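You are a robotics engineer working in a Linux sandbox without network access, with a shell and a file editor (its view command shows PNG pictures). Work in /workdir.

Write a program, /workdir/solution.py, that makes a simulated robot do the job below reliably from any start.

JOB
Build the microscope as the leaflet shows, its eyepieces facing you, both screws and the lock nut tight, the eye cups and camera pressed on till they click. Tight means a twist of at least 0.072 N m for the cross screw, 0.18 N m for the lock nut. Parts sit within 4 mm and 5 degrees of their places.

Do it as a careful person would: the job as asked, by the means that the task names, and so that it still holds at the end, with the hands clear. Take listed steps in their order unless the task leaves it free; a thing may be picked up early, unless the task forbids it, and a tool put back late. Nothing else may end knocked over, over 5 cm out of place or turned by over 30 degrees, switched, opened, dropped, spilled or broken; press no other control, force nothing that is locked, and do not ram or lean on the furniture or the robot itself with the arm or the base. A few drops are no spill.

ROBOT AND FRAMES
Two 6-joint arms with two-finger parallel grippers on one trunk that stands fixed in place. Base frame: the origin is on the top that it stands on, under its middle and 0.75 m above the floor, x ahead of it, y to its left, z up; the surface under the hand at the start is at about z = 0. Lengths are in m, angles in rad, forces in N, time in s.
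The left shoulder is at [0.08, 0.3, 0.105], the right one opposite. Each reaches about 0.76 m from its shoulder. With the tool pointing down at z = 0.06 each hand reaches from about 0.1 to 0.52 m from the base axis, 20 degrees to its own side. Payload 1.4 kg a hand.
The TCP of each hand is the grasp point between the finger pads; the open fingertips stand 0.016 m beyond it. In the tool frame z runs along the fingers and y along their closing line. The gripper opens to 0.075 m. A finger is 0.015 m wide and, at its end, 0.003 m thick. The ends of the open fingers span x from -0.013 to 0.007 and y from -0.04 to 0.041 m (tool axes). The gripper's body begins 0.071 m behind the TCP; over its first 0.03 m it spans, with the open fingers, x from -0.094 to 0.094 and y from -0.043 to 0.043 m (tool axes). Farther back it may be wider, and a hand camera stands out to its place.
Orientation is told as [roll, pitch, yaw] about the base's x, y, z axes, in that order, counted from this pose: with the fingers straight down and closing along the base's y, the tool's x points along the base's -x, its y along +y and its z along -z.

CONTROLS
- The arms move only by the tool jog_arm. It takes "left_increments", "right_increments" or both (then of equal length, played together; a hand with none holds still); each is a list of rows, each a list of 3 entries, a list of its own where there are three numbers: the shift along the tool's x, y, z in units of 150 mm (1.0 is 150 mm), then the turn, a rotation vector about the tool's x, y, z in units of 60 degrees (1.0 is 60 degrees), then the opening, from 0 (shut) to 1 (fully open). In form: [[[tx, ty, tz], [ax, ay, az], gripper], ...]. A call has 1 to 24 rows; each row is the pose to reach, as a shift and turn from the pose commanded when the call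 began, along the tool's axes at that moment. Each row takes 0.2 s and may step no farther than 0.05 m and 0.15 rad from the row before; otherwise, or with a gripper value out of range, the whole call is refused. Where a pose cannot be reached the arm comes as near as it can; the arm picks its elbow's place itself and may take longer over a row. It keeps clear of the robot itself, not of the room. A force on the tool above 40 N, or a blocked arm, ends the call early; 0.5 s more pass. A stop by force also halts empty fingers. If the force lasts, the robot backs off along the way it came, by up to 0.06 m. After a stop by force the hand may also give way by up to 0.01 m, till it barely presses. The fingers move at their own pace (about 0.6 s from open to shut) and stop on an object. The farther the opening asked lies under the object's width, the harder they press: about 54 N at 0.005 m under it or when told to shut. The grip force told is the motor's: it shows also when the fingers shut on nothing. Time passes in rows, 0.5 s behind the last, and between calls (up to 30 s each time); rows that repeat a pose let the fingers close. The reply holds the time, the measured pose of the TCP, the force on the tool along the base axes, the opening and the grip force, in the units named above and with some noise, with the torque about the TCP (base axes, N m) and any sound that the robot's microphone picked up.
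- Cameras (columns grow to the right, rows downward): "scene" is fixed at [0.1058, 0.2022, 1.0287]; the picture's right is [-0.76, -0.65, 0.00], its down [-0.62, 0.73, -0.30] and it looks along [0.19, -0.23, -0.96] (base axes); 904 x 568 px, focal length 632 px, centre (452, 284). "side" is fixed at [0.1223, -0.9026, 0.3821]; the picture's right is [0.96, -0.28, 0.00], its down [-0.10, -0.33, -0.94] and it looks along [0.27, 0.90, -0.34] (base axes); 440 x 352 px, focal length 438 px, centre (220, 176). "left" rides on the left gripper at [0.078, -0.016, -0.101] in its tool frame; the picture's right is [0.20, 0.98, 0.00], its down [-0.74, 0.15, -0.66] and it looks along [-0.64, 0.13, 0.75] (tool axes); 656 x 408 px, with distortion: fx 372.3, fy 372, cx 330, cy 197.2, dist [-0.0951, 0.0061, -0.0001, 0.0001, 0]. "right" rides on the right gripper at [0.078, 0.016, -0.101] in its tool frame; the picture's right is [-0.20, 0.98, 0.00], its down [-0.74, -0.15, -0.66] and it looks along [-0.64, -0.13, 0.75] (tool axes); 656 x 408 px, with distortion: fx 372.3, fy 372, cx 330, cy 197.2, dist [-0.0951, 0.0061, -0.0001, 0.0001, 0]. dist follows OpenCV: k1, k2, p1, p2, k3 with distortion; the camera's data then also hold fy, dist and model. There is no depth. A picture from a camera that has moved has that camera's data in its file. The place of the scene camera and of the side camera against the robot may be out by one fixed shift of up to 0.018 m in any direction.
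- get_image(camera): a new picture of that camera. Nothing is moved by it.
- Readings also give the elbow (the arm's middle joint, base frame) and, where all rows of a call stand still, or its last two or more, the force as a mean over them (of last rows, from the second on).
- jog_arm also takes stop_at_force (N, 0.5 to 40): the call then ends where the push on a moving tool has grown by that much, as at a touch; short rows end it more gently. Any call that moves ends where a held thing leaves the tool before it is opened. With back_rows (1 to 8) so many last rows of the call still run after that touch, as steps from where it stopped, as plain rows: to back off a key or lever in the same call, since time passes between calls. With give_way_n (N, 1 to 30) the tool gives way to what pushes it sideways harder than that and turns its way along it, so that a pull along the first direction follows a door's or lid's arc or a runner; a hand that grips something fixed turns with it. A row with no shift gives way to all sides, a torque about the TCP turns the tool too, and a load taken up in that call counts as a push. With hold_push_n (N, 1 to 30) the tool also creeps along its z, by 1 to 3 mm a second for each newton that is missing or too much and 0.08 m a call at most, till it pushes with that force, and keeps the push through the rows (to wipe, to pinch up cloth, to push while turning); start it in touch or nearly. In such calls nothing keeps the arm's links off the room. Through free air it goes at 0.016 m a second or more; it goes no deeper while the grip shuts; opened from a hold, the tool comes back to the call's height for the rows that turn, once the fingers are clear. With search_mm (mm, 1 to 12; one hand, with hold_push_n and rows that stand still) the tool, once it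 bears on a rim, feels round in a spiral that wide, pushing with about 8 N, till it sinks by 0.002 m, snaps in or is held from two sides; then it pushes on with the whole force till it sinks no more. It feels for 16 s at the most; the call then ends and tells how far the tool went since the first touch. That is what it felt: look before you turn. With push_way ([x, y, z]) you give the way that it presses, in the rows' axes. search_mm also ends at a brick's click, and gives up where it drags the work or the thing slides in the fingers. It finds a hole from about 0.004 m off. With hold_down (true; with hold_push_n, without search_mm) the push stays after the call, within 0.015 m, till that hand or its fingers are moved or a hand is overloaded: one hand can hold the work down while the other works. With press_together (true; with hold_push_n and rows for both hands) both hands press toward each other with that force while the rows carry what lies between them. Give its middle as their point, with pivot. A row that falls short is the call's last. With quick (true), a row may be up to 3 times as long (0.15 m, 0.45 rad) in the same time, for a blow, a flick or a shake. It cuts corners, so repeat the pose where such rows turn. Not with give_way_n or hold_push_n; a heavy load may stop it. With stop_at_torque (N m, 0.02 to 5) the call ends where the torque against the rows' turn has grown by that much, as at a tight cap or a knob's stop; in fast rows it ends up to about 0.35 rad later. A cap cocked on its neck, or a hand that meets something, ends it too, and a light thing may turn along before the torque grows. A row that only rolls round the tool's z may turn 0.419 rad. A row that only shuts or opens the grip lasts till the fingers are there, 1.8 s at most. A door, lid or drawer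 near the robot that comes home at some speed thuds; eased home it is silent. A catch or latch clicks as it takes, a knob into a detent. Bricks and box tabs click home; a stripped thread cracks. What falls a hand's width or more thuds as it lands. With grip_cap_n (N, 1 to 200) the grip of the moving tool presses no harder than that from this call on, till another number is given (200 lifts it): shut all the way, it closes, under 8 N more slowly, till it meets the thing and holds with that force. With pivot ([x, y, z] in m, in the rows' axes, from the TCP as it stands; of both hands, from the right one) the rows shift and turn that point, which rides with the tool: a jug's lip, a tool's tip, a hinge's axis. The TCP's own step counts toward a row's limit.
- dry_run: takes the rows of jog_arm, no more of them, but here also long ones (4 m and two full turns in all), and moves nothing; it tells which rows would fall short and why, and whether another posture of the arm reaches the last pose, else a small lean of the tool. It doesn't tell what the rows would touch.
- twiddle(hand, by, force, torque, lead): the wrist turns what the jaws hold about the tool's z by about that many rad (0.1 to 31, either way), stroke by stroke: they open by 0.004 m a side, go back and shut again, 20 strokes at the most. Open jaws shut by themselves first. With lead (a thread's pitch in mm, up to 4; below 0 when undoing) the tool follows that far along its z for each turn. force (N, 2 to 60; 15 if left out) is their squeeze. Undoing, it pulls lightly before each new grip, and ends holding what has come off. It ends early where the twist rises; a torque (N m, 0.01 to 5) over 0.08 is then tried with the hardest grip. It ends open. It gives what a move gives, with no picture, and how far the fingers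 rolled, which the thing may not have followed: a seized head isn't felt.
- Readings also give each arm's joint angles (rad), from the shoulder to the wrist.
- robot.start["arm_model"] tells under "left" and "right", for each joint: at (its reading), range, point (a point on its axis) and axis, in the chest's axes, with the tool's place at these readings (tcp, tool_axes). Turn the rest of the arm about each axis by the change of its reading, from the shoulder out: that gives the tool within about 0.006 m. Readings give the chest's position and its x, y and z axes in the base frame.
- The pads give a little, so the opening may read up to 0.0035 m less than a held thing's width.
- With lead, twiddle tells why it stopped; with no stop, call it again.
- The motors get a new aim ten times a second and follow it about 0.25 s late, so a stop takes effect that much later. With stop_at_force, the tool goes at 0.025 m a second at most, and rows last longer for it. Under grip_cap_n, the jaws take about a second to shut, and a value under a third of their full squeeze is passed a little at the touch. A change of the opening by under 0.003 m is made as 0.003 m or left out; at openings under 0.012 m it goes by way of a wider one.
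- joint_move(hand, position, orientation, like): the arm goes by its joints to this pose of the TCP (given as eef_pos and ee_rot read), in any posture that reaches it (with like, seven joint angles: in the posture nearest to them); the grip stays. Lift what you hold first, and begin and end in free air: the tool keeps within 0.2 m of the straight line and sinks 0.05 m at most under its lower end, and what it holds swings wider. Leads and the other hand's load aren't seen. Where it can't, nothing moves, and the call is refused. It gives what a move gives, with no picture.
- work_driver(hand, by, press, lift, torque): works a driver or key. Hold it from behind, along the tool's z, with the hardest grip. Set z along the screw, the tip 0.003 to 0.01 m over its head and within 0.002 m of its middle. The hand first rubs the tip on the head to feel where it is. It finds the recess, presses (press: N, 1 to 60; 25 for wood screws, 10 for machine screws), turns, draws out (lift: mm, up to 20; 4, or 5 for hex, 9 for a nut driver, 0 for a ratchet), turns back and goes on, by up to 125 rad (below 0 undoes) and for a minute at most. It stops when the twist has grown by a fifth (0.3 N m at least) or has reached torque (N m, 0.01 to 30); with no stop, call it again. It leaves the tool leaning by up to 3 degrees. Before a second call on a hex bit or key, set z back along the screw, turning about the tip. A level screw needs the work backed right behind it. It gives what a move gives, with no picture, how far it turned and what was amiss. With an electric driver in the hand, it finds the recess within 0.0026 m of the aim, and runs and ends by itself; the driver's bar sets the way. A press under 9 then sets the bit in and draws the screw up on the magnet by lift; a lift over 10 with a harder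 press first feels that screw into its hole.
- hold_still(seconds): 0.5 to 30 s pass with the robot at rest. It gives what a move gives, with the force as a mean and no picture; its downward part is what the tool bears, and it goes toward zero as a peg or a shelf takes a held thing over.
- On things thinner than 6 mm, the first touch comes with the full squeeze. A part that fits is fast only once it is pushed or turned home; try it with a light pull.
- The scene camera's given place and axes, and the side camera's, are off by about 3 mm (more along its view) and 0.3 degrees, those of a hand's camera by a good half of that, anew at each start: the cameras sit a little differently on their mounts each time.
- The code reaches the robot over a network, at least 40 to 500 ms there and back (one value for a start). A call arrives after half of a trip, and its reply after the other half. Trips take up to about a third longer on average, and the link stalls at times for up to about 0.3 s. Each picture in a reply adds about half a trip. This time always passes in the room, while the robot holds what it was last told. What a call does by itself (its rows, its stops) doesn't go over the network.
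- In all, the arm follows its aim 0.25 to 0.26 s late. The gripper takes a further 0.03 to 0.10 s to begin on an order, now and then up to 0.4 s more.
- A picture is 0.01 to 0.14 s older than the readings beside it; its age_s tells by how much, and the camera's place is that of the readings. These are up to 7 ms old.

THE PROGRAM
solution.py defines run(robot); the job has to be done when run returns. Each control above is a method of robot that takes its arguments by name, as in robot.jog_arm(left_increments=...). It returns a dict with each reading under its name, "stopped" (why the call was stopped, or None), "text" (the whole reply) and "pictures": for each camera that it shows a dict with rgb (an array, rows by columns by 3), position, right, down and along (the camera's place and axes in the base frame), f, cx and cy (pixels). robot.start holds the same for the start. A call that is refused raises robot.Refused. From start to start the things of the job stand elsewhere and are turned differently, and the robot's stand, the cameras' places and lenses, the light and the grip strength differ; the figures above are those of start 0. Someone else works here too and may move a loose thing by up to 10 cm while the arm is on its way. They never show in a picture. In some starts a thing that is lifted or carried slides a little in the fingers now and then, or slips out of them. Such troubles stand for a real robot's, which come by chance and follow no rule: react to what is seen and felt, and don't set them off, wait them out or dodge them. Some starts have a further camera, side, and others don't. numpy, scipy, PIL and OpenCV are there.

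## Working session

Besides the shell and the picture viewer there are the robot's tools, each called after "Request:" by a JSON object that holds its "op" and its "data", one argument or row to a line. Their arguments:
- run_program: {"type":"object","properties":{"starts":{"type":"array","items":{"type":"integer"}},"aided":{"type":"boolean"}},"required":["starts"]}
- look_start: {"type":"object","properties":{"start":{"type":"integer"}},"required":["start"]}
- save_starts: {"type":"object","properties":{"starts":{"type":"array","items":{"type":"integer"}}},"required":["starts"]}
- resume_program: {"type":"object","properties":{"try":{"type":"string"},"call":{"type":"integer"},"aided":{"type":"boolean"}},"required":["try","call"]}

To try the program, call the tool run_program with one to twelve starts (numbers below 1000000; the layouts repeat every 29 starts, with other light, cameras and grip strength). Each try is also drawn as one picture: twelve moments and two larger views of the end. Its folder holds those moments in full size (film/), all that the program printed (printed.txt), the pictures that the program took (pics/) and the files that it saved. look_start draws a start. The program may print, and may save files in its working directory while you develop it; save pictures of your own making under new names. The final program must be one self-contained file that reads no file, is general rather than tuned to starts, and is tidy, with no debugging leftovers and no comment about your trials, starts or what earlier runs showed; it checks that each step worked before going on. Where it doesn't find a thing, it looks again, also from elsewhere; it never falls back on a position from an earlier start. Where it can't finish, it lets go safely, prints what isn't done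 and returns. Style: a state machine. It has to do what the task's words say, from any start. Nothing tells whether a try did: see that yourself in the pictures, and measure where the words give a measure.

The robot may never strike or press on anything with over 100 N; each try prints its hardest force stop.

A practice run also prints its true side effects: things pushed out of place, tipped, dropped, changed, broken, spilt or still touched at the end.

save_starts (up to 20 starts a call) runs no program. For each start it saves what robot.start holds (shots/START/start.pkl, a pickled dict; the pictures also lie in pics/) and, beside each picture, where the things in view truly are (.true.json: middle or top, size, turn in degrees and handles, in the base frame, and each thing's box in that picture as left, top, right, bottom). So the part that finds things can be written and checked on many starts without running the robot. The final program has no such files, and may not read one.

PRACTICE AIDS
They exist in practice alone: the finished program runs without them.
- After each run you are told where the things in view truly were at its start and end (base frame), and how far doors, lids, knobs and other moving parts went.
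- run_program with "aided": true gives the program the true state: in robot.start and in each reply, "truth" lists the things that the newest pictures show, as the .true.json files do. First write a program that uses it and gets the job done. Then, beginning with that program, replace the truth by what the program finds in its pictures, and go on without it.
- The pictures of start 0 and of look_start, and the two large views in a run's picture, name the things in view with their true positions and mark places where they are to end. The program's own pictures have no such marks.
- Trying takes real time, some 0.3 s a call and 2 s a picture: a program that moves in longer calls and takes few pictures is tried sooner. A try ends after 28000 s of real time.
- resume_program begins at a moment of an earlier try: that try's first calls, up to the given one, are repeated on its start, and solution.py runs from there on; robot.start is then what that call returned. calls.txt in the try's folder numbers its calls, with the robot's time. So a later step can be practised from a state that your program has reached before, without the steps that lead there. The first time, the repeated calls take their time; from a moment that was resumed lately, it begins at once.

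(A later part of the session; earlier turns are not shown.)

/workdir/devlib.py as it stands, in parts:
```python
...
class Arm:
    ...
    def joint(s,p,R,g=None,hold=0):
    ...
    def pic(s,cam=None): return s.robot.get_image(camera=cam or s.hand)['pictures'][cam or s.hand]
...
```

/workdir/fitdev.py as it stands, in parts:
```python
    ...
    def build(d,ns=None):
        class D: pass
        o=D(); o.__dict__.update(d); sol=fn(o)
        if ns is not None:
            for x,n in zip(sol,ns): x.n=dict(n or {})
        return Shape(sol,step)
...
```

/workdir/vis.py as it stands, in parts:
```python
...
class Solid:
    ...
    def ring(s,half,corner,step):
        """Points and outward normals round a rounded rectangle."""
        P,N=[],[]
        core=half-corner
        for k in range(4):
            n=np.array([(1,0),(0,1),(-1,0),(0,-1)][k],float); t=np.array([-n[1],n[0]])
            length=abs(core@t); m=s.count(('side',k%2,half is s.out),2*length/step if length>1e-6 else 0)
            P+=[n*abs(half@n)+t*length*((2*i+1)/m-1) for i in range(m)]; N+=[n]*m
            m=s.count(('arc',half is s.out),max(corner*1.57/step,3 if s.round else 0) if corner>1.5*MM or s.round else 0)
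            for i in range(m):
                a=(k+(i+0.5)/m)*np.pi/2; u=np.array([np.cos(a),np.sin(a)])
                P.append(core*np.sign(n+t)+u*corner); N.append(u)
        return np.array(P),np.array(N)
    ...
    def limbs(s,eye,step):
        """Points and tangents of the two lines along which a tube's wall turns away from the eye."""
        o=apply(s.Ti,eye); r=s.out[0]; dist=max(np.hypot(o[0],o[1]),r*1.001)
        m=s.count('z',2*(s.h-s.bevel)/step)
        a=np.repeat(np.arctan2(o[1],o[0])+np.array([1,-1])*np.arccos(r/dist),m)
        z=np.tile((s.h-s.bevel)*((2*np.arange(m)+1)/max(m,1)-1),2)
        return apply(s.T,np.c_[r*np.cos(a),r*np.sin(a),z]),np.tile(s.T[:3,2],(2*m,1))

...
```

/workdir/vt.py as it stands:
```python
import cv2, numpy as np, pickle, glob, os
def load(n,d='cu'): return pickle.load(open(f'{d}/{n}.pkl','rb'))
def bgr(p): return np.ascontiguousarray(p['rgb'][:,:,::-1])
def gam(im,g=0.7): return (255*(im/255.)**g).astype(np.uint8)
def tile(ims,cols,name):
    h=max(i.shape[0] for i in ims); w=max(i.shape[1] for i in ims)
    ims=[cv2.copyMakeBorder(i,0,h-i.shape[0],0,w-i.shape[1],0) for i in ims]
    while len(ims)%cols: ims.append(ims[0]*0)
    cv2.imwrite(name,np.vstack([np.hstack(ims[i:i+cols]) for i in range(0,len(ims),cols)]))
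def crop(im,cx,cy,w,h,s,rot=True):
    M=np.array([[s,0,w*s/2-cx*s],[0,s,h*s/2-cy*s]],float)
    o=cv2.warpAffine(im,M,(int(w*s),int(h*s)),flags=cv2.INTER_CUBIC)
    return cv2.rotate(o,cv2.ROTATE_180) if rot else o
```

View /workdir/v/a.png

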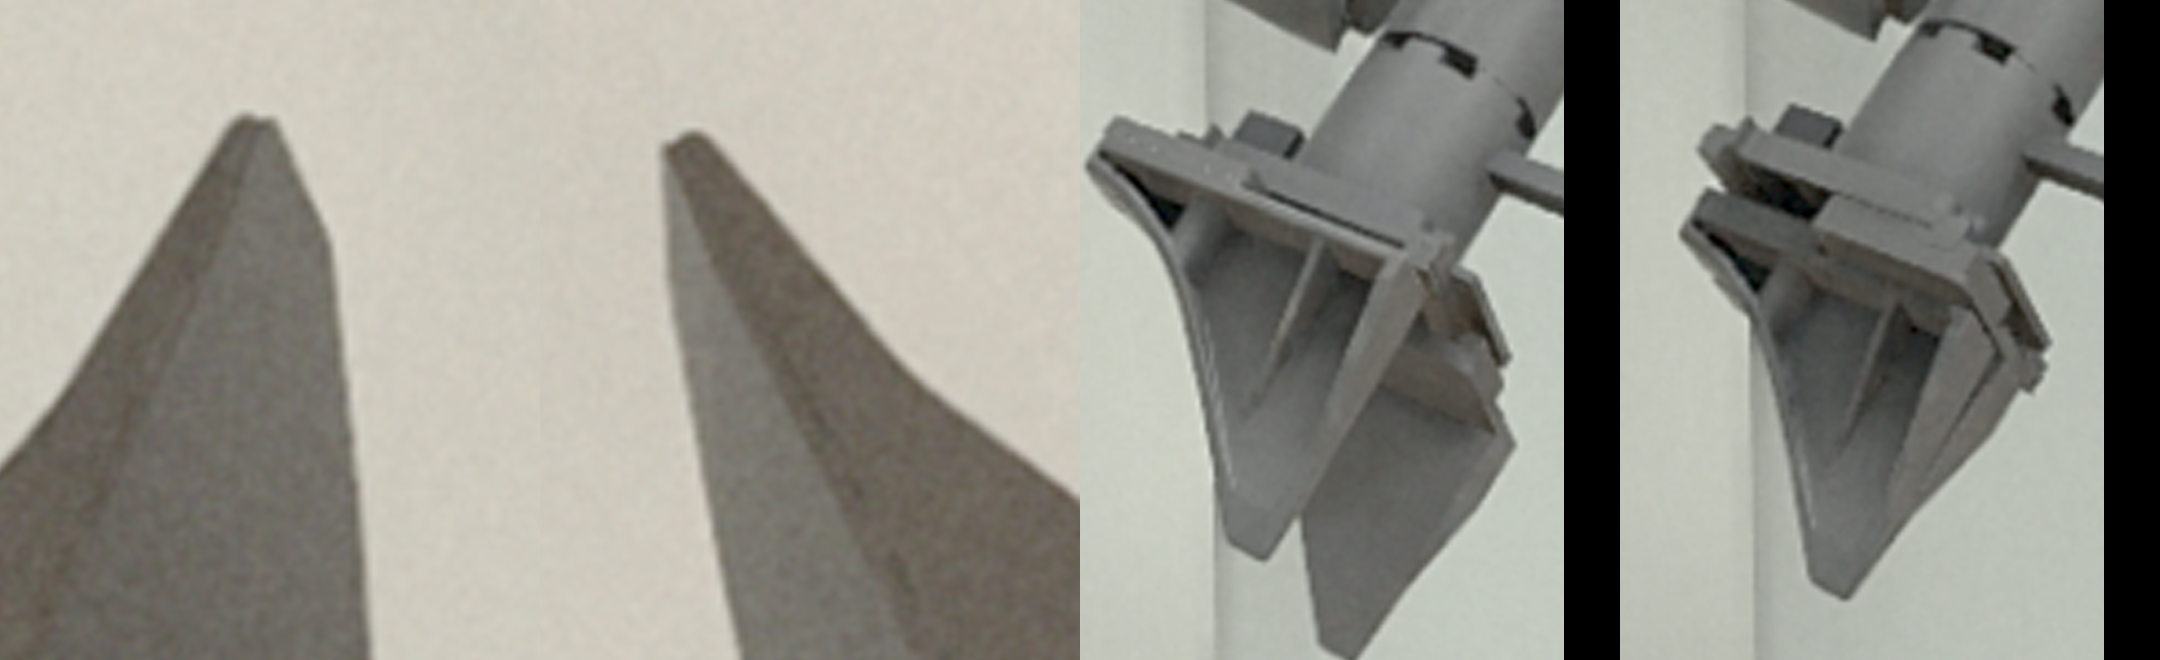

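```bash
cd /workdir
mkdir -p src; cat > src/a_geom.py <<'E'
import math

import cv2
import numpy as np

MM = 1e-3
DEG = math.pi / 180


# ---------------------------------------------------------------------------------------------
# Poses are 4 x 4 matrices.

def rotation(v):
    return cv2.Rodrigues(np.array(v, float))[0]


def rotvec(R):
    v = np.array([R[2, 1] - R[1, 2], R[0, 2] - R[2, 0], R[1, 0] - R[0, 1]]) / 2
    sine, cosine = np.linalg.norm(v), (R[0, 0] + R[1, 1] + R[2, 2] - 1) / 2
    if sine < 1e-4 and cosine < 0:
        return cv2.Rodrigues(np.array(R[:3, :3]))[0].ravel()
    return v * math.atan2(sine, cosine) / sine if sine > 1e-12 else v


def pose(p=(0, 0, 0), R=None):
    T = np.eye(4)
    T[:3, 3] = p
    if R is not None:
        T[:3, :3] = R
    return T


def shift(x, y, z):
    return pose((x, y, z))


def mm(x, y, z):
    return pose((x * MM, y * MM, z * MM))


def rx(a):
    c, s = math.cos(a), math.sin(a)
    return np.array([[1, 0, 0, 0], [0, c, -s, 0], [0, s, c, 0], [0, 0, 0, 1]])


def ry(a):
    c, s = math.cos(a), math.sin(a)
    return np.array([[c, 0, s, 0], [0, 1, 0, 0], [-s, 0, c, 0], [0, 0, 0, 1]])


def rz(a):
    c, s = math.cos(a), math.sin(a)
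    return np.array([[c, -s, 0, 0], [s, c, 0, 0], [0, 0, 1, 0], [0, 0, 0, 1]])


def inv(T):
    return pose(-T[:3, :3].T @ T[:3, 3], T[:3, :3].T)


def apply(T, points):
    return np.asarray(points) @ T[:3, :3].T + T[:3, 3]


def nudge(x):
    """The pose made of a shift x[:3] and a rotation vector x[3:]."""
    return pose(x[:3], rotation(x[3:]))


def twist(T):
    """The inverse of nudge."""
    return np.r_[T[:3, 3], rotvec(T)]


def adjoint(T):
    """Carries small motions from the frame T into the frame that T is given in."""
    R, (x, y, z) = T[:3, :3], T[:3, 3]
    A = np.zeros((6, 6))
    A[:3, :3] = A[3:, 3:] = R
    A[:3, 3:] = np.array([[0, -z, y], [z, 0, -x], [-y, x, 0]]) @ R
    return A


def between(A, B, share):
    return A @ nudge(twist(inv(A) @ B) * share)


def unit(v):
    return v / np.maximum(np.linalg.norm(v, axis=-1, keepdims=True), 1e-12)


def norm(v):
    return float(np.linalg.norm(v))


def wrap(a, period=2 * math.pi):
    return (a + period / 2) % period - period / 2


def yaw_of(T):
    return math.atan2(T[1, 0] - T[0, 1], T[0, 0] + T[1, 1])


def angle_between(a, b):
    return math.atan2(norm(np.cross(a, b)), float(np.dot(a, b)))


def turn_onto(a, b):
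    """The least rotation that takes the direction a to the direction b."""
    return pose(R=rotation(unit(np.cross(a, b)) * angle_between(a, b)))


def about(point, T):
    """The rotation T carried out about a point."""
    return pose(point) @ T @ pose(-np.asarray(point))
E
cat > src/b_shape.py <<'E'
from a_geom import *
# ---------------------------------------------------------------------------------------------
# Shapes are made of boxes and tubes.

WOOD, WHITE, BLACK, GREY, STEEL, RED, BLUE, YELLOW, LENS, GREEN, PINE = range(11)
ALBEDO = np.array([(160, 120, 75), (195, 195, 180), (48, 46, 45), (85, 87, 88), (140, 135, 125),
                   (160, 40, 30), (30, 70, 140), (210, 175, 50), (30, 55, 80), (50, 100, 50),
                   (175, 140, 80)], float)
WALL_SHADE = np.array([0.74, 0.68, 0.62])


class Solid:
    """A box or a tube along z, perhaps with a hole through it. Sizes are given in millimetres."""

    def __init__(self, colour, z, box=None, d=None, hole=None, bore=None, at=(0, 0), frame=None,
                 bevel=0.0, corner=0.0, weight=1.0):
        self.colour, self.bevel, self.weight = colour, bevel * MM, weight
        self.T = (np.eye(4) if frame is None else frame) @ mm(at[0], at[1], (z[0] + z[1]) / 2)
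        self.back = inv(self.T)
        self.height = (z[1] - z[0]) * MM / 2
        self.round = box is None
        self.outer = np.array((d, d) if self.round else box) * MM / 2
        hole = (bore, bore) if bore else hole
        self.inner = None if hole is None else np.array(hole) * MM / 2
        self.corner = self.outer[0] if self.round else corner * MM
        self.counts = {}

    def count(self, key, value):
        return self.counts.setdefault(key, int(round(value)))

    def span(self, o, d, half):
        """Where rays enter and leave the endless prism with these half sizes."""
        if self.round:
            a, b = np.maximum(d[:, 0] ** 2 + d[:, 1] ** 2, 1e-12), d[:, :2] @ o[:2]
            square = b * b - a * (o[:2] @ o[:2] - half[0] ** 2)
            root, met = np.sqrt(np.abs(square)), square > 0
            near, far = (-b - root) / a, (-b + root) / a
        else:
            t0, t1 = (-half - o[:2]) / d[:, :2], (half - o[:2]) / d[:, :2]
            near, far = np.minimum(t0, t1), np.maximum(t0, t1)
            near, far = np.maximum(near[:, 0], near[:, 1]), np.minimum(far[:, 0], far[:, 1])
            met = near < far
        return np.where(met, near, np.inf), np.where(met, far, -np.inf)

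    def hit(self, eye, rays):
        """The depth at which rays meet the solid, and the face: 0 an end, 1 or 2 a wall, 5 or 6 inside."""
        o, d = apply(self.back, eye), rays @ self.T[:3, :3] + 1e-12
        enter, leave = self.span(o, d, self.outer)
        z0, z1 = (-self.height - o[2]) / d[:, 2], (self.height - o[2]) / d[:, 2]
        cap = np.minimum(z0, z1)
        t, far = np.maximum(enter, cap), np.minimum(leave, np.maximum(z0, z1))
        face, half = (enter > cap).astype(int), self.outer
        if self.inner is not None:
            enter, leave = self.span(o, d, self.inner)
            inside = (t > enter) & (t < leave)
            t, face = np.where(inside, leave, t), np.where(inside, 5, face)
            half = np.where(inside[:, None], self.inner, self.outer)
        t = np.where((t < far) & (t > 0), t, np.inf)
        if not self.round:
            p = np.abs(o[:2] + d[:, :2] * np.minimum(t, 9)[:, None])
            if self.corner > 2 * MM:
                over = np.maximum(p - self.outer + self.corner, 0)
                t = np.where((face == 0) & (np.hypot(over[:, 0], over[:, 1]) > self.corner), np.inf, t)
            p = p / half
            face = face + ((face > 0) & (p[:, 1] > p[:, 0]))
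        return t, face

    def distance(self, points):
        """The distance from points to the solid, its hole counted as filled; below 0 inside."""
        p = apply(self.back, points)
        z = np.abs(p[:, 2]) - self.height
        if self.round:
            side = np.hypot(p[:, 0], p[:, 1]) - self.corner
        else:
            q = np.abs(p[:, :2]) - self.outer + self.corner
            side = (np.hypot(np.maximum(q[:, 0], 0), np.maximum(q[:, 1], 0))
                    + np.minimum(np.maximum(q[:, 0], q[:, 1]), 0) - self.corner)
        return np.hypot(np.maximum(side, 0), np.maximum(z, 0)) + np.minimum(np.maximum(side, z), 0)

    def rim(self, half, corner, step, key):
        """Points and outward normals round a rounded rectangle."""
        points, normals, core = [], [], half - corner
        for k, n in enumerate(np.array([(1.0, 0), (0, 1), (-1, 0), (0, -1)])):
            t = np.array([-n[1], n[0]])
            length = abs(core @ t)
            m = self.count((key, k % 2), 2 * length / step)
            points += [n * abs(half @ n) + t * length * ((2 * i + 1) / m - 1) for i in range(m)]
            normals += [n] * m
            m = self.count(key, max(1.57 * corner / step, 3) if self.round or corner > 2 * MM else 0)
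            for a in (k + (np.arange(m) + 0.5) / max(m, 1)) * math.pi / 2:
                normals.append(np.array([math.cos(a), math.sin(a)]))
                points.append(core * np.sign(n + t) + normals[-1] * corner)
        return np.array(points), np.array(normals)

    def edges(self, step):
        """Rows of a point, the normals of its two faces and the bevel, along the sharp edges."""
        rims = [(self.outer, self.corner, 1)]
        if self.inner is not None:
            rims.append((self.inner, self.inner[0] if self.round else 0.0, -1))
        rows = []
        for half, corner, sign in rims:
            P, N = self.rim(half, corner, step, sign)
            one = np.ones((len(P), 1))
            for up in (1, -1):
                rows.append(np.hstack([P, up * self.height * one, sign * N, 0 * one, 0 * N, up * one,
                                       self.bevel * (sign > 0) * one]))
        if not self.round:
            m = self.count("z", max(2 * self.height / step, 1))
            rows.append([[sx * self.outer[0], sy * self.outer[1], self.height * ((2 * i + 1) / m - 1),
                          sx, 0, 0, 0, sy, 0, max(self.corner, self.bevel)]
                         for sx in (1, -1) for sy in (1, -1) for i in range(m)])
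        rows, R = np.vstack(rows), self.T[:3, :3]
        return np.hstack([apply(self.T, rows[:, :3]), rows[:, 3:6] @ R.T, rows[:, 6:9] @ R.T, rows[:, 9:]])

    def limbs(self, eye, step):
        """Points and tangents of the two lines along which a tube's wall turns away from the eye."""
        o, r, length = apply(self.back, eye), self.corner, max(self.height - self.bevel, 0)
        m = self.count("z", 2 * length / step)
        spread = math.acos(r / max(math.hypot(o[0], o[1]), 1.001 * r))
        a = np.repeat(math.atan2(o[1], o[0]) + np.array([spread, -spread]), m)
        z = np.tile(length * ((2 * np.arange(m) + 1) / max(m, 1) - 1), 2)
        return apply(self.T, np.c_[r * np.cos(a), r * np.sin(a), z]), np.tile(self.T[:3, 2], (2 * m, 1))


class Shape:
    """A rigid body made of solids, with samples every step millimetres along their edges."""

    def __init__(self, solids, step=1.5):
        self.solids, self.step = solids, step * MM
        rows = [solid.edges(self.step) for solid in solids]
        self.owner = np.repeat(np.arange(len(solids)), [len(r) for r in rows])
        self.rows = np.vstack(rows)
        self.low, self.high = self.rows[:, :3].min(0), self.rows[:, :3].max(0)
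        self.centre = (self.low + self.high) / 2
        self.radius = np.linalg.norm(self.rows[:, :3] - self.centre, axis=1).max()

    def outline(self, eye):
        """Edge points, tangents, owning solids and weights as seen from eye."""
        P, n1, n2, bevel = self.rows[:, :3], self.rows[:, 3:6], self.rows[:, 6:9], self.rows[:, 9:]
        view, tangent = unit(eye - P), np.cross(n1, n2)
        front1, front2 = (n1 * view).sum(1) > 0, (n2 * view).sum(1) > 0
        crease = front1 & front2
        out = unit(np.cross(tangent, view))
        out *= np.sign((out * (n1 + n2)).sum(1))[:, None]
        out[crease] = unit(n1 + n2)[crease]
        weight = (front1 | front2) * np.where(crease, np.where(bevel[:, 0] > 2.5 * MM, 0.0, 0.7), 1.0)
        pieces = [(P + bevel * (out - n1 - n2), tangent, self.owner, weight)]
        for i, solid in enumerate(self.solids):
            if solid.round:
                P, tangent = solid.limbs(eye, self.step)
                pieces.append((P, tangent, np.full(len(P), i), np.ones(len(P))))
        P, tangent, owner, weight = (np.concatenate(x) for x in zip(*pieces))
        return P, tangent, owner, weight * np.array([solid.weight for solid in self.solids])[owner]


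def cast(bodies, rays):
    """What camera rays meet first of the (shape, pose in the camera) pairs.

    Gives the depth, and rows of body, solid, face and colour."""
    depth, what = np.full(len(rays), np.inf), np.tile([-1, -1, 0, WOOD], (len(rays), 1))
    length = np.linalg.norm(rays, axis=1)
    for k, (shape, T) in enumerate(bodies):
        c = apply(T, shape.centre)
        near = np.flatnonzero(c @ c - (rays @ c / length) ** 2 < (shape.radius + MM) ** 2)
        if len(near) == 0:
            continue
        eye, local = inv(T)[:3, 3], rays[near] @ T[:3, :3]
        for i, solid in enumerate(shape.solids):
            t, face = solid.hit(eye, local)
            front = t < depth[near] - 1e-5
            j = near[front]
            depth[j], what[j] = t[front], (k, i, 0, solid.colour)
            what[j, 2] = face[front]
    return depth, what
E
cat > src/d_picture.py <<'E'
from b_shape import *
# ---------------------------------------------------------------------------------------------
# Pictures, and how a shape's edges are matched to them.


class Picture:
    def __init__(self, data):
        self.rgb = np.asarray(data["rgb"])
        self.f = np.array([data["f"], data.get("fy", data["f"])], float)
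        self.c = np.array([data["cx"], data["cy"]], float) - 0.5
        self.k = np.zeros(2) if data.get("dist") is None else np.array(data["dist"][:2], float)
        u, _, v = np.linalg.svd(np.array([data["right"], data["down"], data["along"]], float).T)
        self.told = pose(data["position"], u @ v)
        self.image = cv2.GaussianBlur(self.rgb.astype(np.float32), (0, 0), 0.7)
        self.free = np.zeros(self.rgb.shape[:2], np.uint8)
        self.free[2:-2, 2:-2] = 1
        self.slopes = {}

    def project(self, P):
        x = P[..., :2] / np.maximum(P[..., 2:], 1e-3)
        r = np.minimum((x * x).sum(-1, keepdims=True), 2.5)
        return x * (1 + self.k[0] * r + self.k[1] * r * r) * self.f + self.c

    def rays(self, uv):
        x = bent = (np.asarray(uv, float) - self.c) / self.f
        for _ in range(5 if self.k.any() else 0):
            r = (x * x).sum(-1, keepdims=True)
            x = bent / (1 + self.k[0] * r + self.k[1] * r * r)
        return np.concatenate([x, np.ones_like(x[..., :1])], -1)

    def sample(self, image, uv, how=cv2.INTER_LINEAR):
        uv = np.asarray(uv, np.float32)
        if uv.ndim == 2:
            return self.sample(image, uv[None], how)[0] if len(uv) else image[0, :0]
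        return cv2.remap(image, uv[..., 0], uv[..., 1], how)

    def shows(self, uv):
        return self.sample(self.free, uv, cv2.INTER_NEAREST) > 0

    def cover(self, points, margin):
        """Marks the hull of these points (camera frame) as hidden."""
        points = points[points[:, 2] > 0.01]
        if len(points) > 2:
            hull = cv2.convexHull(np.round(self.project(points)).clip(-9999, 9999).astype(np.int32))
            cv2.fillConvexPoly(self.free, hull, 0)
            cv2.polylines(self.free, [hull], True, 0, 2 * margin)

    def gradients(self, scale):
        if scale not in self.slopes:
            image = cv2.GaussianBlur(self.image, (0, 0), 0.6 * scale)
            gain = self.free[..., None] * (1 + scale / 3) / 8 / (image.mean(-1, keepdims=True) + 40)
            self.slopes[scale] = [cv2.Sobel(image, -1, *d) * gain.astype(np.float32) for d in ((1, 0), (0, 1))]
        return self.slopes[scale]


class Edges:
    """The samples of one body's edges that a picture should show."""

    def __init__(self, picture, bodies, k):
        shape, T = bodies[k]
        P, tangent, owner, weight = shape.outline(inv(T)[:3, 3])
        seen = apply(T, P)
        uv = picture.project(seen)
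        along = (picture.project(seen + 1e-4 * tangent @ T[:3, :3].T) - uv) / 1e-4
        weight = weight * np.minimum(np.linalg.norm(along, axis=1) * shape.step / 3, 1.0)
        j = np.flatnonzero((weight > 0) & (seen[:, 2] > 0.02) & picture.shows(uv))
        normal = unit(along[j])[:, ::-1] * [1, -1]
        depth, what = cast(bodies, picture.rays(np.vstack([uv[j] - normal, uv[j] + normal])))
        depth, what, z = np.minimum(depth, 9).reshape(2, -1), what.reshape(2, -1, 4), seen[j, 2]
        slack = 3 * MM + 5 * z / picture.f[0]
        own = (what[..., 0] == k) & (what[..., 1] == owner[j]) & (np.abs(depth - z) < slack)
        alike = (what[0][:, [0, 2, 3]] == what[1][:, [0, 2, 3]]).all(1) & (np.abs(depth[0] - depth[1]) < slack)
        keep = own.any(0) & (depth.min(0) > z - slack) & ~alike
        self.index = j[keep]
        self.P, self.uv, self.normal = P[self.index], uv[self.index], normal[keep]
        colour = what[:, keep, 3]
        look = ALBEDO[colour] * np.where(what[:, keep, 2:3] > 0, WALL_SHADE, 1.0)
        self.signed = (np.linalg.norm(look[1] - look[0], axis=1) > 45) & (colour != STEEL).all(0)
        self.step = unit(look[1] - look[0])
        self.weight = weight[self.index] * np.where(self.signed | (colour[0] != colour[1]), 1.0, 0.4)

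    def strength(self, slope, rows=slice(None)):
        """How well colour slopes (samples, places, 3) across the samples suit the edges expected."""
        size = np.sqrt((slope * slope).sum(-1))
        agree = (slope * self.step[rows, None]).sum(-1) / (size + 1e-6)
        return size * np.where(self.signed[rows, None], np.clip(0.6 + 0.8 * agree, 0.15, 1.0), 1.0)

    def match(self, picture, reach):
        """Offsets in pixels, along the normals, to the likeliest edges, and the trust in each."""
        half = int(4 * reach + 4)
        u = np.arange(-half, half + 1) * 0.5
        line = self.uv[:, None] + u[None, :, None] * self.normal[:, None]
        aside = self.normal[:, None, ::-1] * [1, -1]
        profile = sum(picture.sample(picture.image, line + k * aside) for k in (-1, 0, 1)) / 3
        slope = self.strength(profile[:, 2:] - profile[:, :-2])
        peak = (slope[:, 1:-1] >= slope[:, :-2]) & (slope[:, 1:-1] > slope[:, 2:]) & picture.shows(line[:, 2:-2])
        contrast = slope[:, 1:-1] / (profile[:, 2:-2].mean(-1) + 40)
        k = np.argmax(peak * contrast / (contrast + 0.12) * np.exp(-0.5 * (u[2:-2] / reach) ** 2), 1)
        i = np.arange(len(k))
        a, b, c = slope[i, k], slope[i, k + 1], slope[i, k + 2]
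        offset = u[k + 2] + 0.5 * np.clip((a - c) / (2 * (a - 2 * b + c) - 1e-9), -1, 1)
        return offset, peak[i, k] * contrast[i, k] ** 2 / (contrast[i, k] ** 2 + 0.06 ** 2)

    def scores(self, picture, shifts, scale, most=160):
        """How well the samples lie on edges under each of these shifts in the picture."""
        total = np.cumsum(self.weight)
        rows = np.unique(np.searchsorted(total, (np.arange(most) + 0.5) / most * total[-1]))
        at, n = self.uv[rows, None] + shifts, self.normal[rows, None]
        gx, gy = (picture.sample(g, at) for g in picture.gradients(scale))
        across = self.strength(gx * n[..., :1] + gy * n[..., 1:], rows)
        across = np.maximum(across - np.linalg.norm(gx * n[..., 1:] - gy * n[..., :1], axis=-1), 0)
        return (across / (across + 0.08)).mean(0)

    def jacobian(self, picture, T):
        """How the samples move along their normals as the body shifts and turns in its own axes."""
        seen = apply(T, self.P)
        g = np.stack([((picture.project(seen + d) - self.uv) * self.normal).sum(1) for d in np.eye(3) * 1e-5], 1)
        g = g @ T[:3, :3] / 1e-5
        return np.hstack([g, np.cross(self.P, g)])
E
cat > src/e_kin.py <<'E'
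from d_picture import *
# ---------------------------------------------------------------------------------------------
# The arms' kinematics. Joints: azimuth, shoulder, elbow, wrist pitch, wrist yaw, roll.

HANDS = ("right", "left")
ROOT = {"right": np.array([0.06, -0.3, 0.105]), "left": np.array([0.06, 0.3, 0.105])}
UPPER_ARM, FOREARM, WRIST, HAND, HAND_OFFSET, SHOULDER_OFFSET = 0.264, 0.2522, 0.0739, 0.1666, 0.044, 0.02
ELBOW_BEND = 0.2402
JOINT_LOW = np.array([-2.3, -1.0, 0.45, -1.5359, -1.5359, -2.0595])
JOINT_HIGH = np.array([2.3, 2.0595, 2.75, 1.5359, 1.5359, 2.0595])
DOWN = np.diag([-1.0, 1, -1, 1])
MOUNT = {"right": nudge([0.0777, 0.0161, -0.101, -0.5147, -0.633, 1.690])}
MOUNT["left"] = np.diag([1, -1, 1, 1]) @ MOUNT["right"] @ np.diag([-1, 1, 1, 1])


def links(hand, q):
    """The frames of the turret, upper arm, forearm, wrist link, hand and tool."""
    turret = pose(ROOT[hand]) @ rz(q[0])
    upper = turret @ shift(SHOULDER_OFFSET, 0, 0) @ ry(q[1])
    fore = upper @ shift(0, 0, UPPER_ARM) @ ry(q[2] - ELBOW_BEND)
    wrist = fore @ shift(0, 0, FOREARM) @ ry(q[3] + ELBOW_BEND)
    palm = wrist @ shift(0, 0, WRIST) @ rx(-q[4])
    return turret, upper, fore, wrist, palm, palm @ rz(q[5]) @ shift(HAND_OFFSET, 0, HAND)


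def forward(hand, q):
    return links(hand, q)[5]


def joint_motions(hand, q):
    """The tool's small motion, in its own axes, for a turn of each joint."""
    frames = links(hand, q)
    back = inv(frames[5])
    axes = ((0, 5, 1), (1, 4, 1), (2, 4, 1), (3, 4, 1), (4, 3, -1), (4, 5, 1))
    return np.stack([sign * adjoint(back @ frames[link])[:, axis] for link, axis, sign in axes], 1)


def inverse(hand, T):
    """The joint angles for a tool pose, or None where it is too far."""
    x, y, z = T[:3, 3] - HAND * T[:3, 2] - HAND_OFFSET * T[:3, 0] - ROOT[hand]
    azimuth = math.atan2(y, x)
    local = rz(-azimuth) @ T
    yaw = math.asin(max(-1.0, min(1.0, local[1, 2])))
    pitch = wrap(math.atan2(local[0, 2], local[2, 2]) - 2.5) + 2.5
    r, h = math.hypot(x, y) - SHOULDER_OFFSET - WRIST * math.sin(pitch), z - WRIST * math.cos(pitch)
    cosine = (r * r + h * h - UPPER_ARM ** 2 - FOREARM ** 2) / (2 * UPPER_ARM * FOREARM)
    if abs(cosine) > 1:
        return None
    bend = math.acos(cosine)
    shoulder = math.atan2(r, h) - math.atan2(FOREARM * math.sin(bend), UPPER_ARM + FOREARM * cosine)
    rolled = rx(yaw) @ ry(-pitch) @ local
    elbow = bend + ELBOW_BEND
    return np.array([azimuth, shoulder, elbow, pitch - shoulder - elbow, yaw, math.atan2(rolled[1, 0], rolled[0, 0])])


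def joint_room(q):
    """How far the joints are from their nearest limit."""
    return -1.0 if q is None else float(min((q - JOINT_LOW).min(), (JOINT_HIGH - q).min()))


def told_pose(reply, hand):
    roll, pitch, yaw = reply[hand + "_ee_rot"]
    return pose(reply[hand + "_eef_pos"]) @ rz(yaw) @ ry(pitch) @ rx(roll) @ DOWN


def finger_hulls(hand, opening):
    """Convex pieces of the gripper that the hand's camera sees, in the tool frame."""
    tip = [(7.5, 0, 16), (7.5, 2.5, 16), (-6, 0, 17), (-6, 2.5, 17), (7.5, 6.3, -10), (7.5, 0.5, -10), (-20, 0.5, -10)]
    blade = [(7.5, 6.3, -10), (7.5, 0.5, -10), (-20, 0.5, -10), (-45, 3, -52), (7, 3, -52), (6.5, 24, -49),
             (6, 24.2, -59), (6, 24, -75), (6, 3, -75), (-45, 3, -75)]
    rack = [(x, y, z) for x in (6.5, -8) for y in (24, -35) for z in (-59.5, -80)]
    rail = [(x, y, z) for x in (3, -45) for y in (-52, 52) for z in (-67, -85)]
    side = -1 if hand == "right" else 1
    pieces = [(np.array(piece) * MM + [0, opening / 2, 0]) * [1, s, 1] for piece in (tip, blade) for s in (1, -1)]
    return pieces + [(np.array(rack) * MM + [0, opening / 2, 0]) * [1, side, 1], np.array(rail) * MM]
E
cat > dv.py <<'E'
import sys; sys.path.insert(0,'/workdir/src')
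from e_kin import *
import pickle, os, glob
from vt import tile, crop, gam, load
np.set_printoptions(linewidth=200,suppress=True,precision=2)
def draw(pic,bodies,s=2,ks=None,g=0.75,box=None,mask=False):
    im=(255*(pic.rgb[:,:,::-1]/255.)**g).astype(np.uint8)
    if mask: im[pic.free==0]=im[pic.free==0]//2+np.array([60,0,0],np.uint8)
    im=cv2.resize(im,None,fx=s,fy=s,interpolation=cv2.INTER_CUBIC)
    for k in (range(len(bodies)) if ks is None else ks):
        E=Edges(pic,bodies,k)
        for u,v in (E.uv+0.5)*s-0.5: cv2.circle(im,(int(round(u)),int(round(v))),1 if s>2.9 else 0,[(0,0,255),(0,255,0),(255,0,255)][k%3],-1)
    if box is not None: im=im[max(0,int(box[1]*s)):int(box[3]*s),max(0,int(box[0]*s)):int(box[2]*s)]
    return im
def around(pic,body,pad=8):
    uv=pic.project(apply(body[1],body[0].rows[:,:3])); return [*(uv.min(0)-pad),*(uv.max(0)+pad)]
E
python3 - <<'E'
from dv import *
ims=[]
for h,st in (('right',25),('left',21)):
  for k in (0,2,5):
    d=load(f'fing_{h}_{k}',f'runs/008_start{st}/d'); pic=Picture(d)
    for piece in finger_hulls(h,d['rep'][h+'_gripper_width']): pic.cover(apply(inv(MOUNT[h]),piece),1)
    ims.append(draw(pic,[],1,g=0.5,mask=True))
    print((inv(told_pose(d['rep'],h))@pic.told)[:3,3]*1e3, twist(inv(told_pose(d['rep'],h)@MOUNT[h])@pic.told)*1e3)
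tile(ims,3,'v/a.png')
q=np.array([.3,.2,1.5,.7,.4,-1.]); T=forward('left',q); print(inverse('left',T)); print(np.abs(joint_motions('left',q)-np.stack([twist(inv(T)@forward('left',q+d))/1e-6 for d in np.eye(6)*1e-6],1)).max())
E
```

```text
[  78.24   16.91 -101.12] [ 0.68 -0.44 -0.55 -0.46 -0.73 -0.73]
[  78.41   16.59 -101.3 ] [ 0.34 -0.4  -0.75 -1.23 -2.16 -1.84]
[  78.37   16.53 -101.18] [ 0.29 -0.44 -0.63 -1.29 -2.1  -1.86]
[  77.42  -15.7  -100.92] [0.34 0.22 0.29 1.18 1.08 1.81]
[  77.37  -15.52 -100.84] [0.5  0.23 0.41 1.32 0.68 1.31]
[  77.37  -15.42 -100.84] [ 0.6   0.24  0.43  1.51 -0.42  0.91]
[ 0.3  0.2  1.5  0.7  0.4 -1. ]
1.9032364390048073e-07
```

View /workdir/v/a.png

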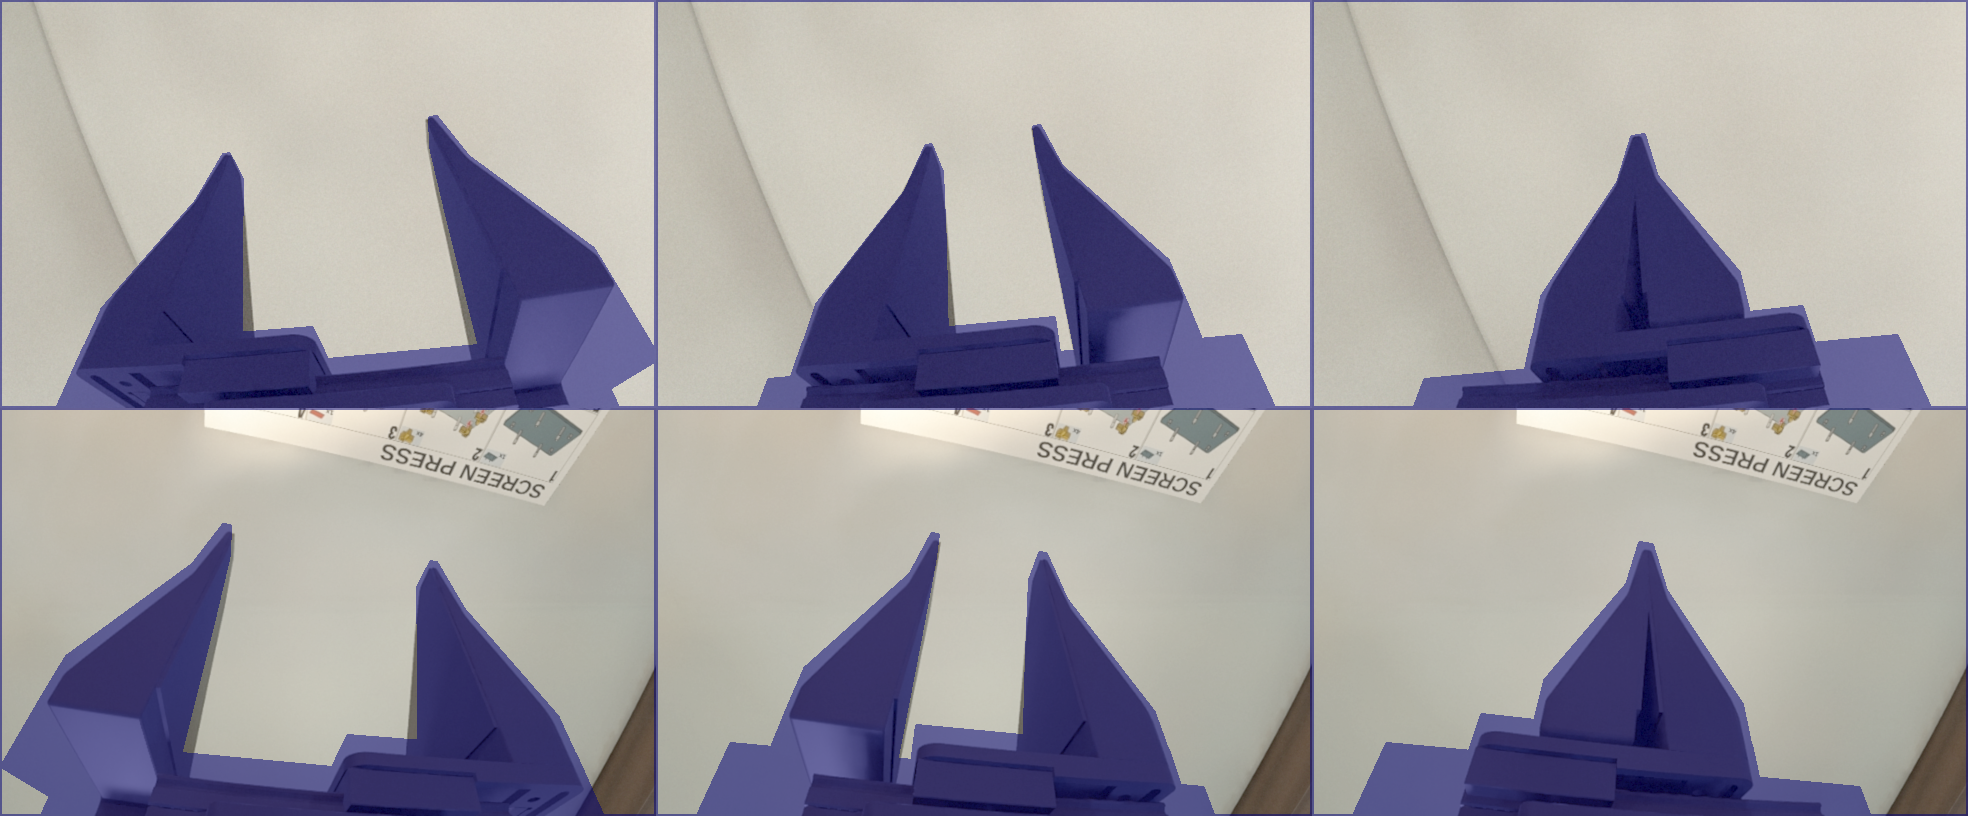

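```bash
cd /workdir; ls; ls src runs; wc -l src/*.py *.py
```

```text
__pycache__
b0.pkl
b1.pkl
cu
devlib.py
dv.py
f1.py
f2.py
f3.py
f4.py
f5.py
fitdev.py
pics
runs
shots
solution.py
src
start0
tab.py
v
vis.py
vt.py
runs:
003_start23
004_start0
005_start5
006_start0
007_start0
008_start21
008_start25
008_start5

src:
a_geom.py
b_shape.py
d_picture.py
e_kin.py
  114 src/a_geom.py
  174 src/b_shape.py
  119 src/d_picture.py
   75 src/e_kin.py
  112 devlib.py
   16 dv.py
   26 f1.py
   17 f2.py
   21 f3.py
   60 f4.py
   16 f5.py
   68 fitdev.py
   33 solution.py
   11 tab.py
  231 vis.py
   13 vt.py
 1106 total
```

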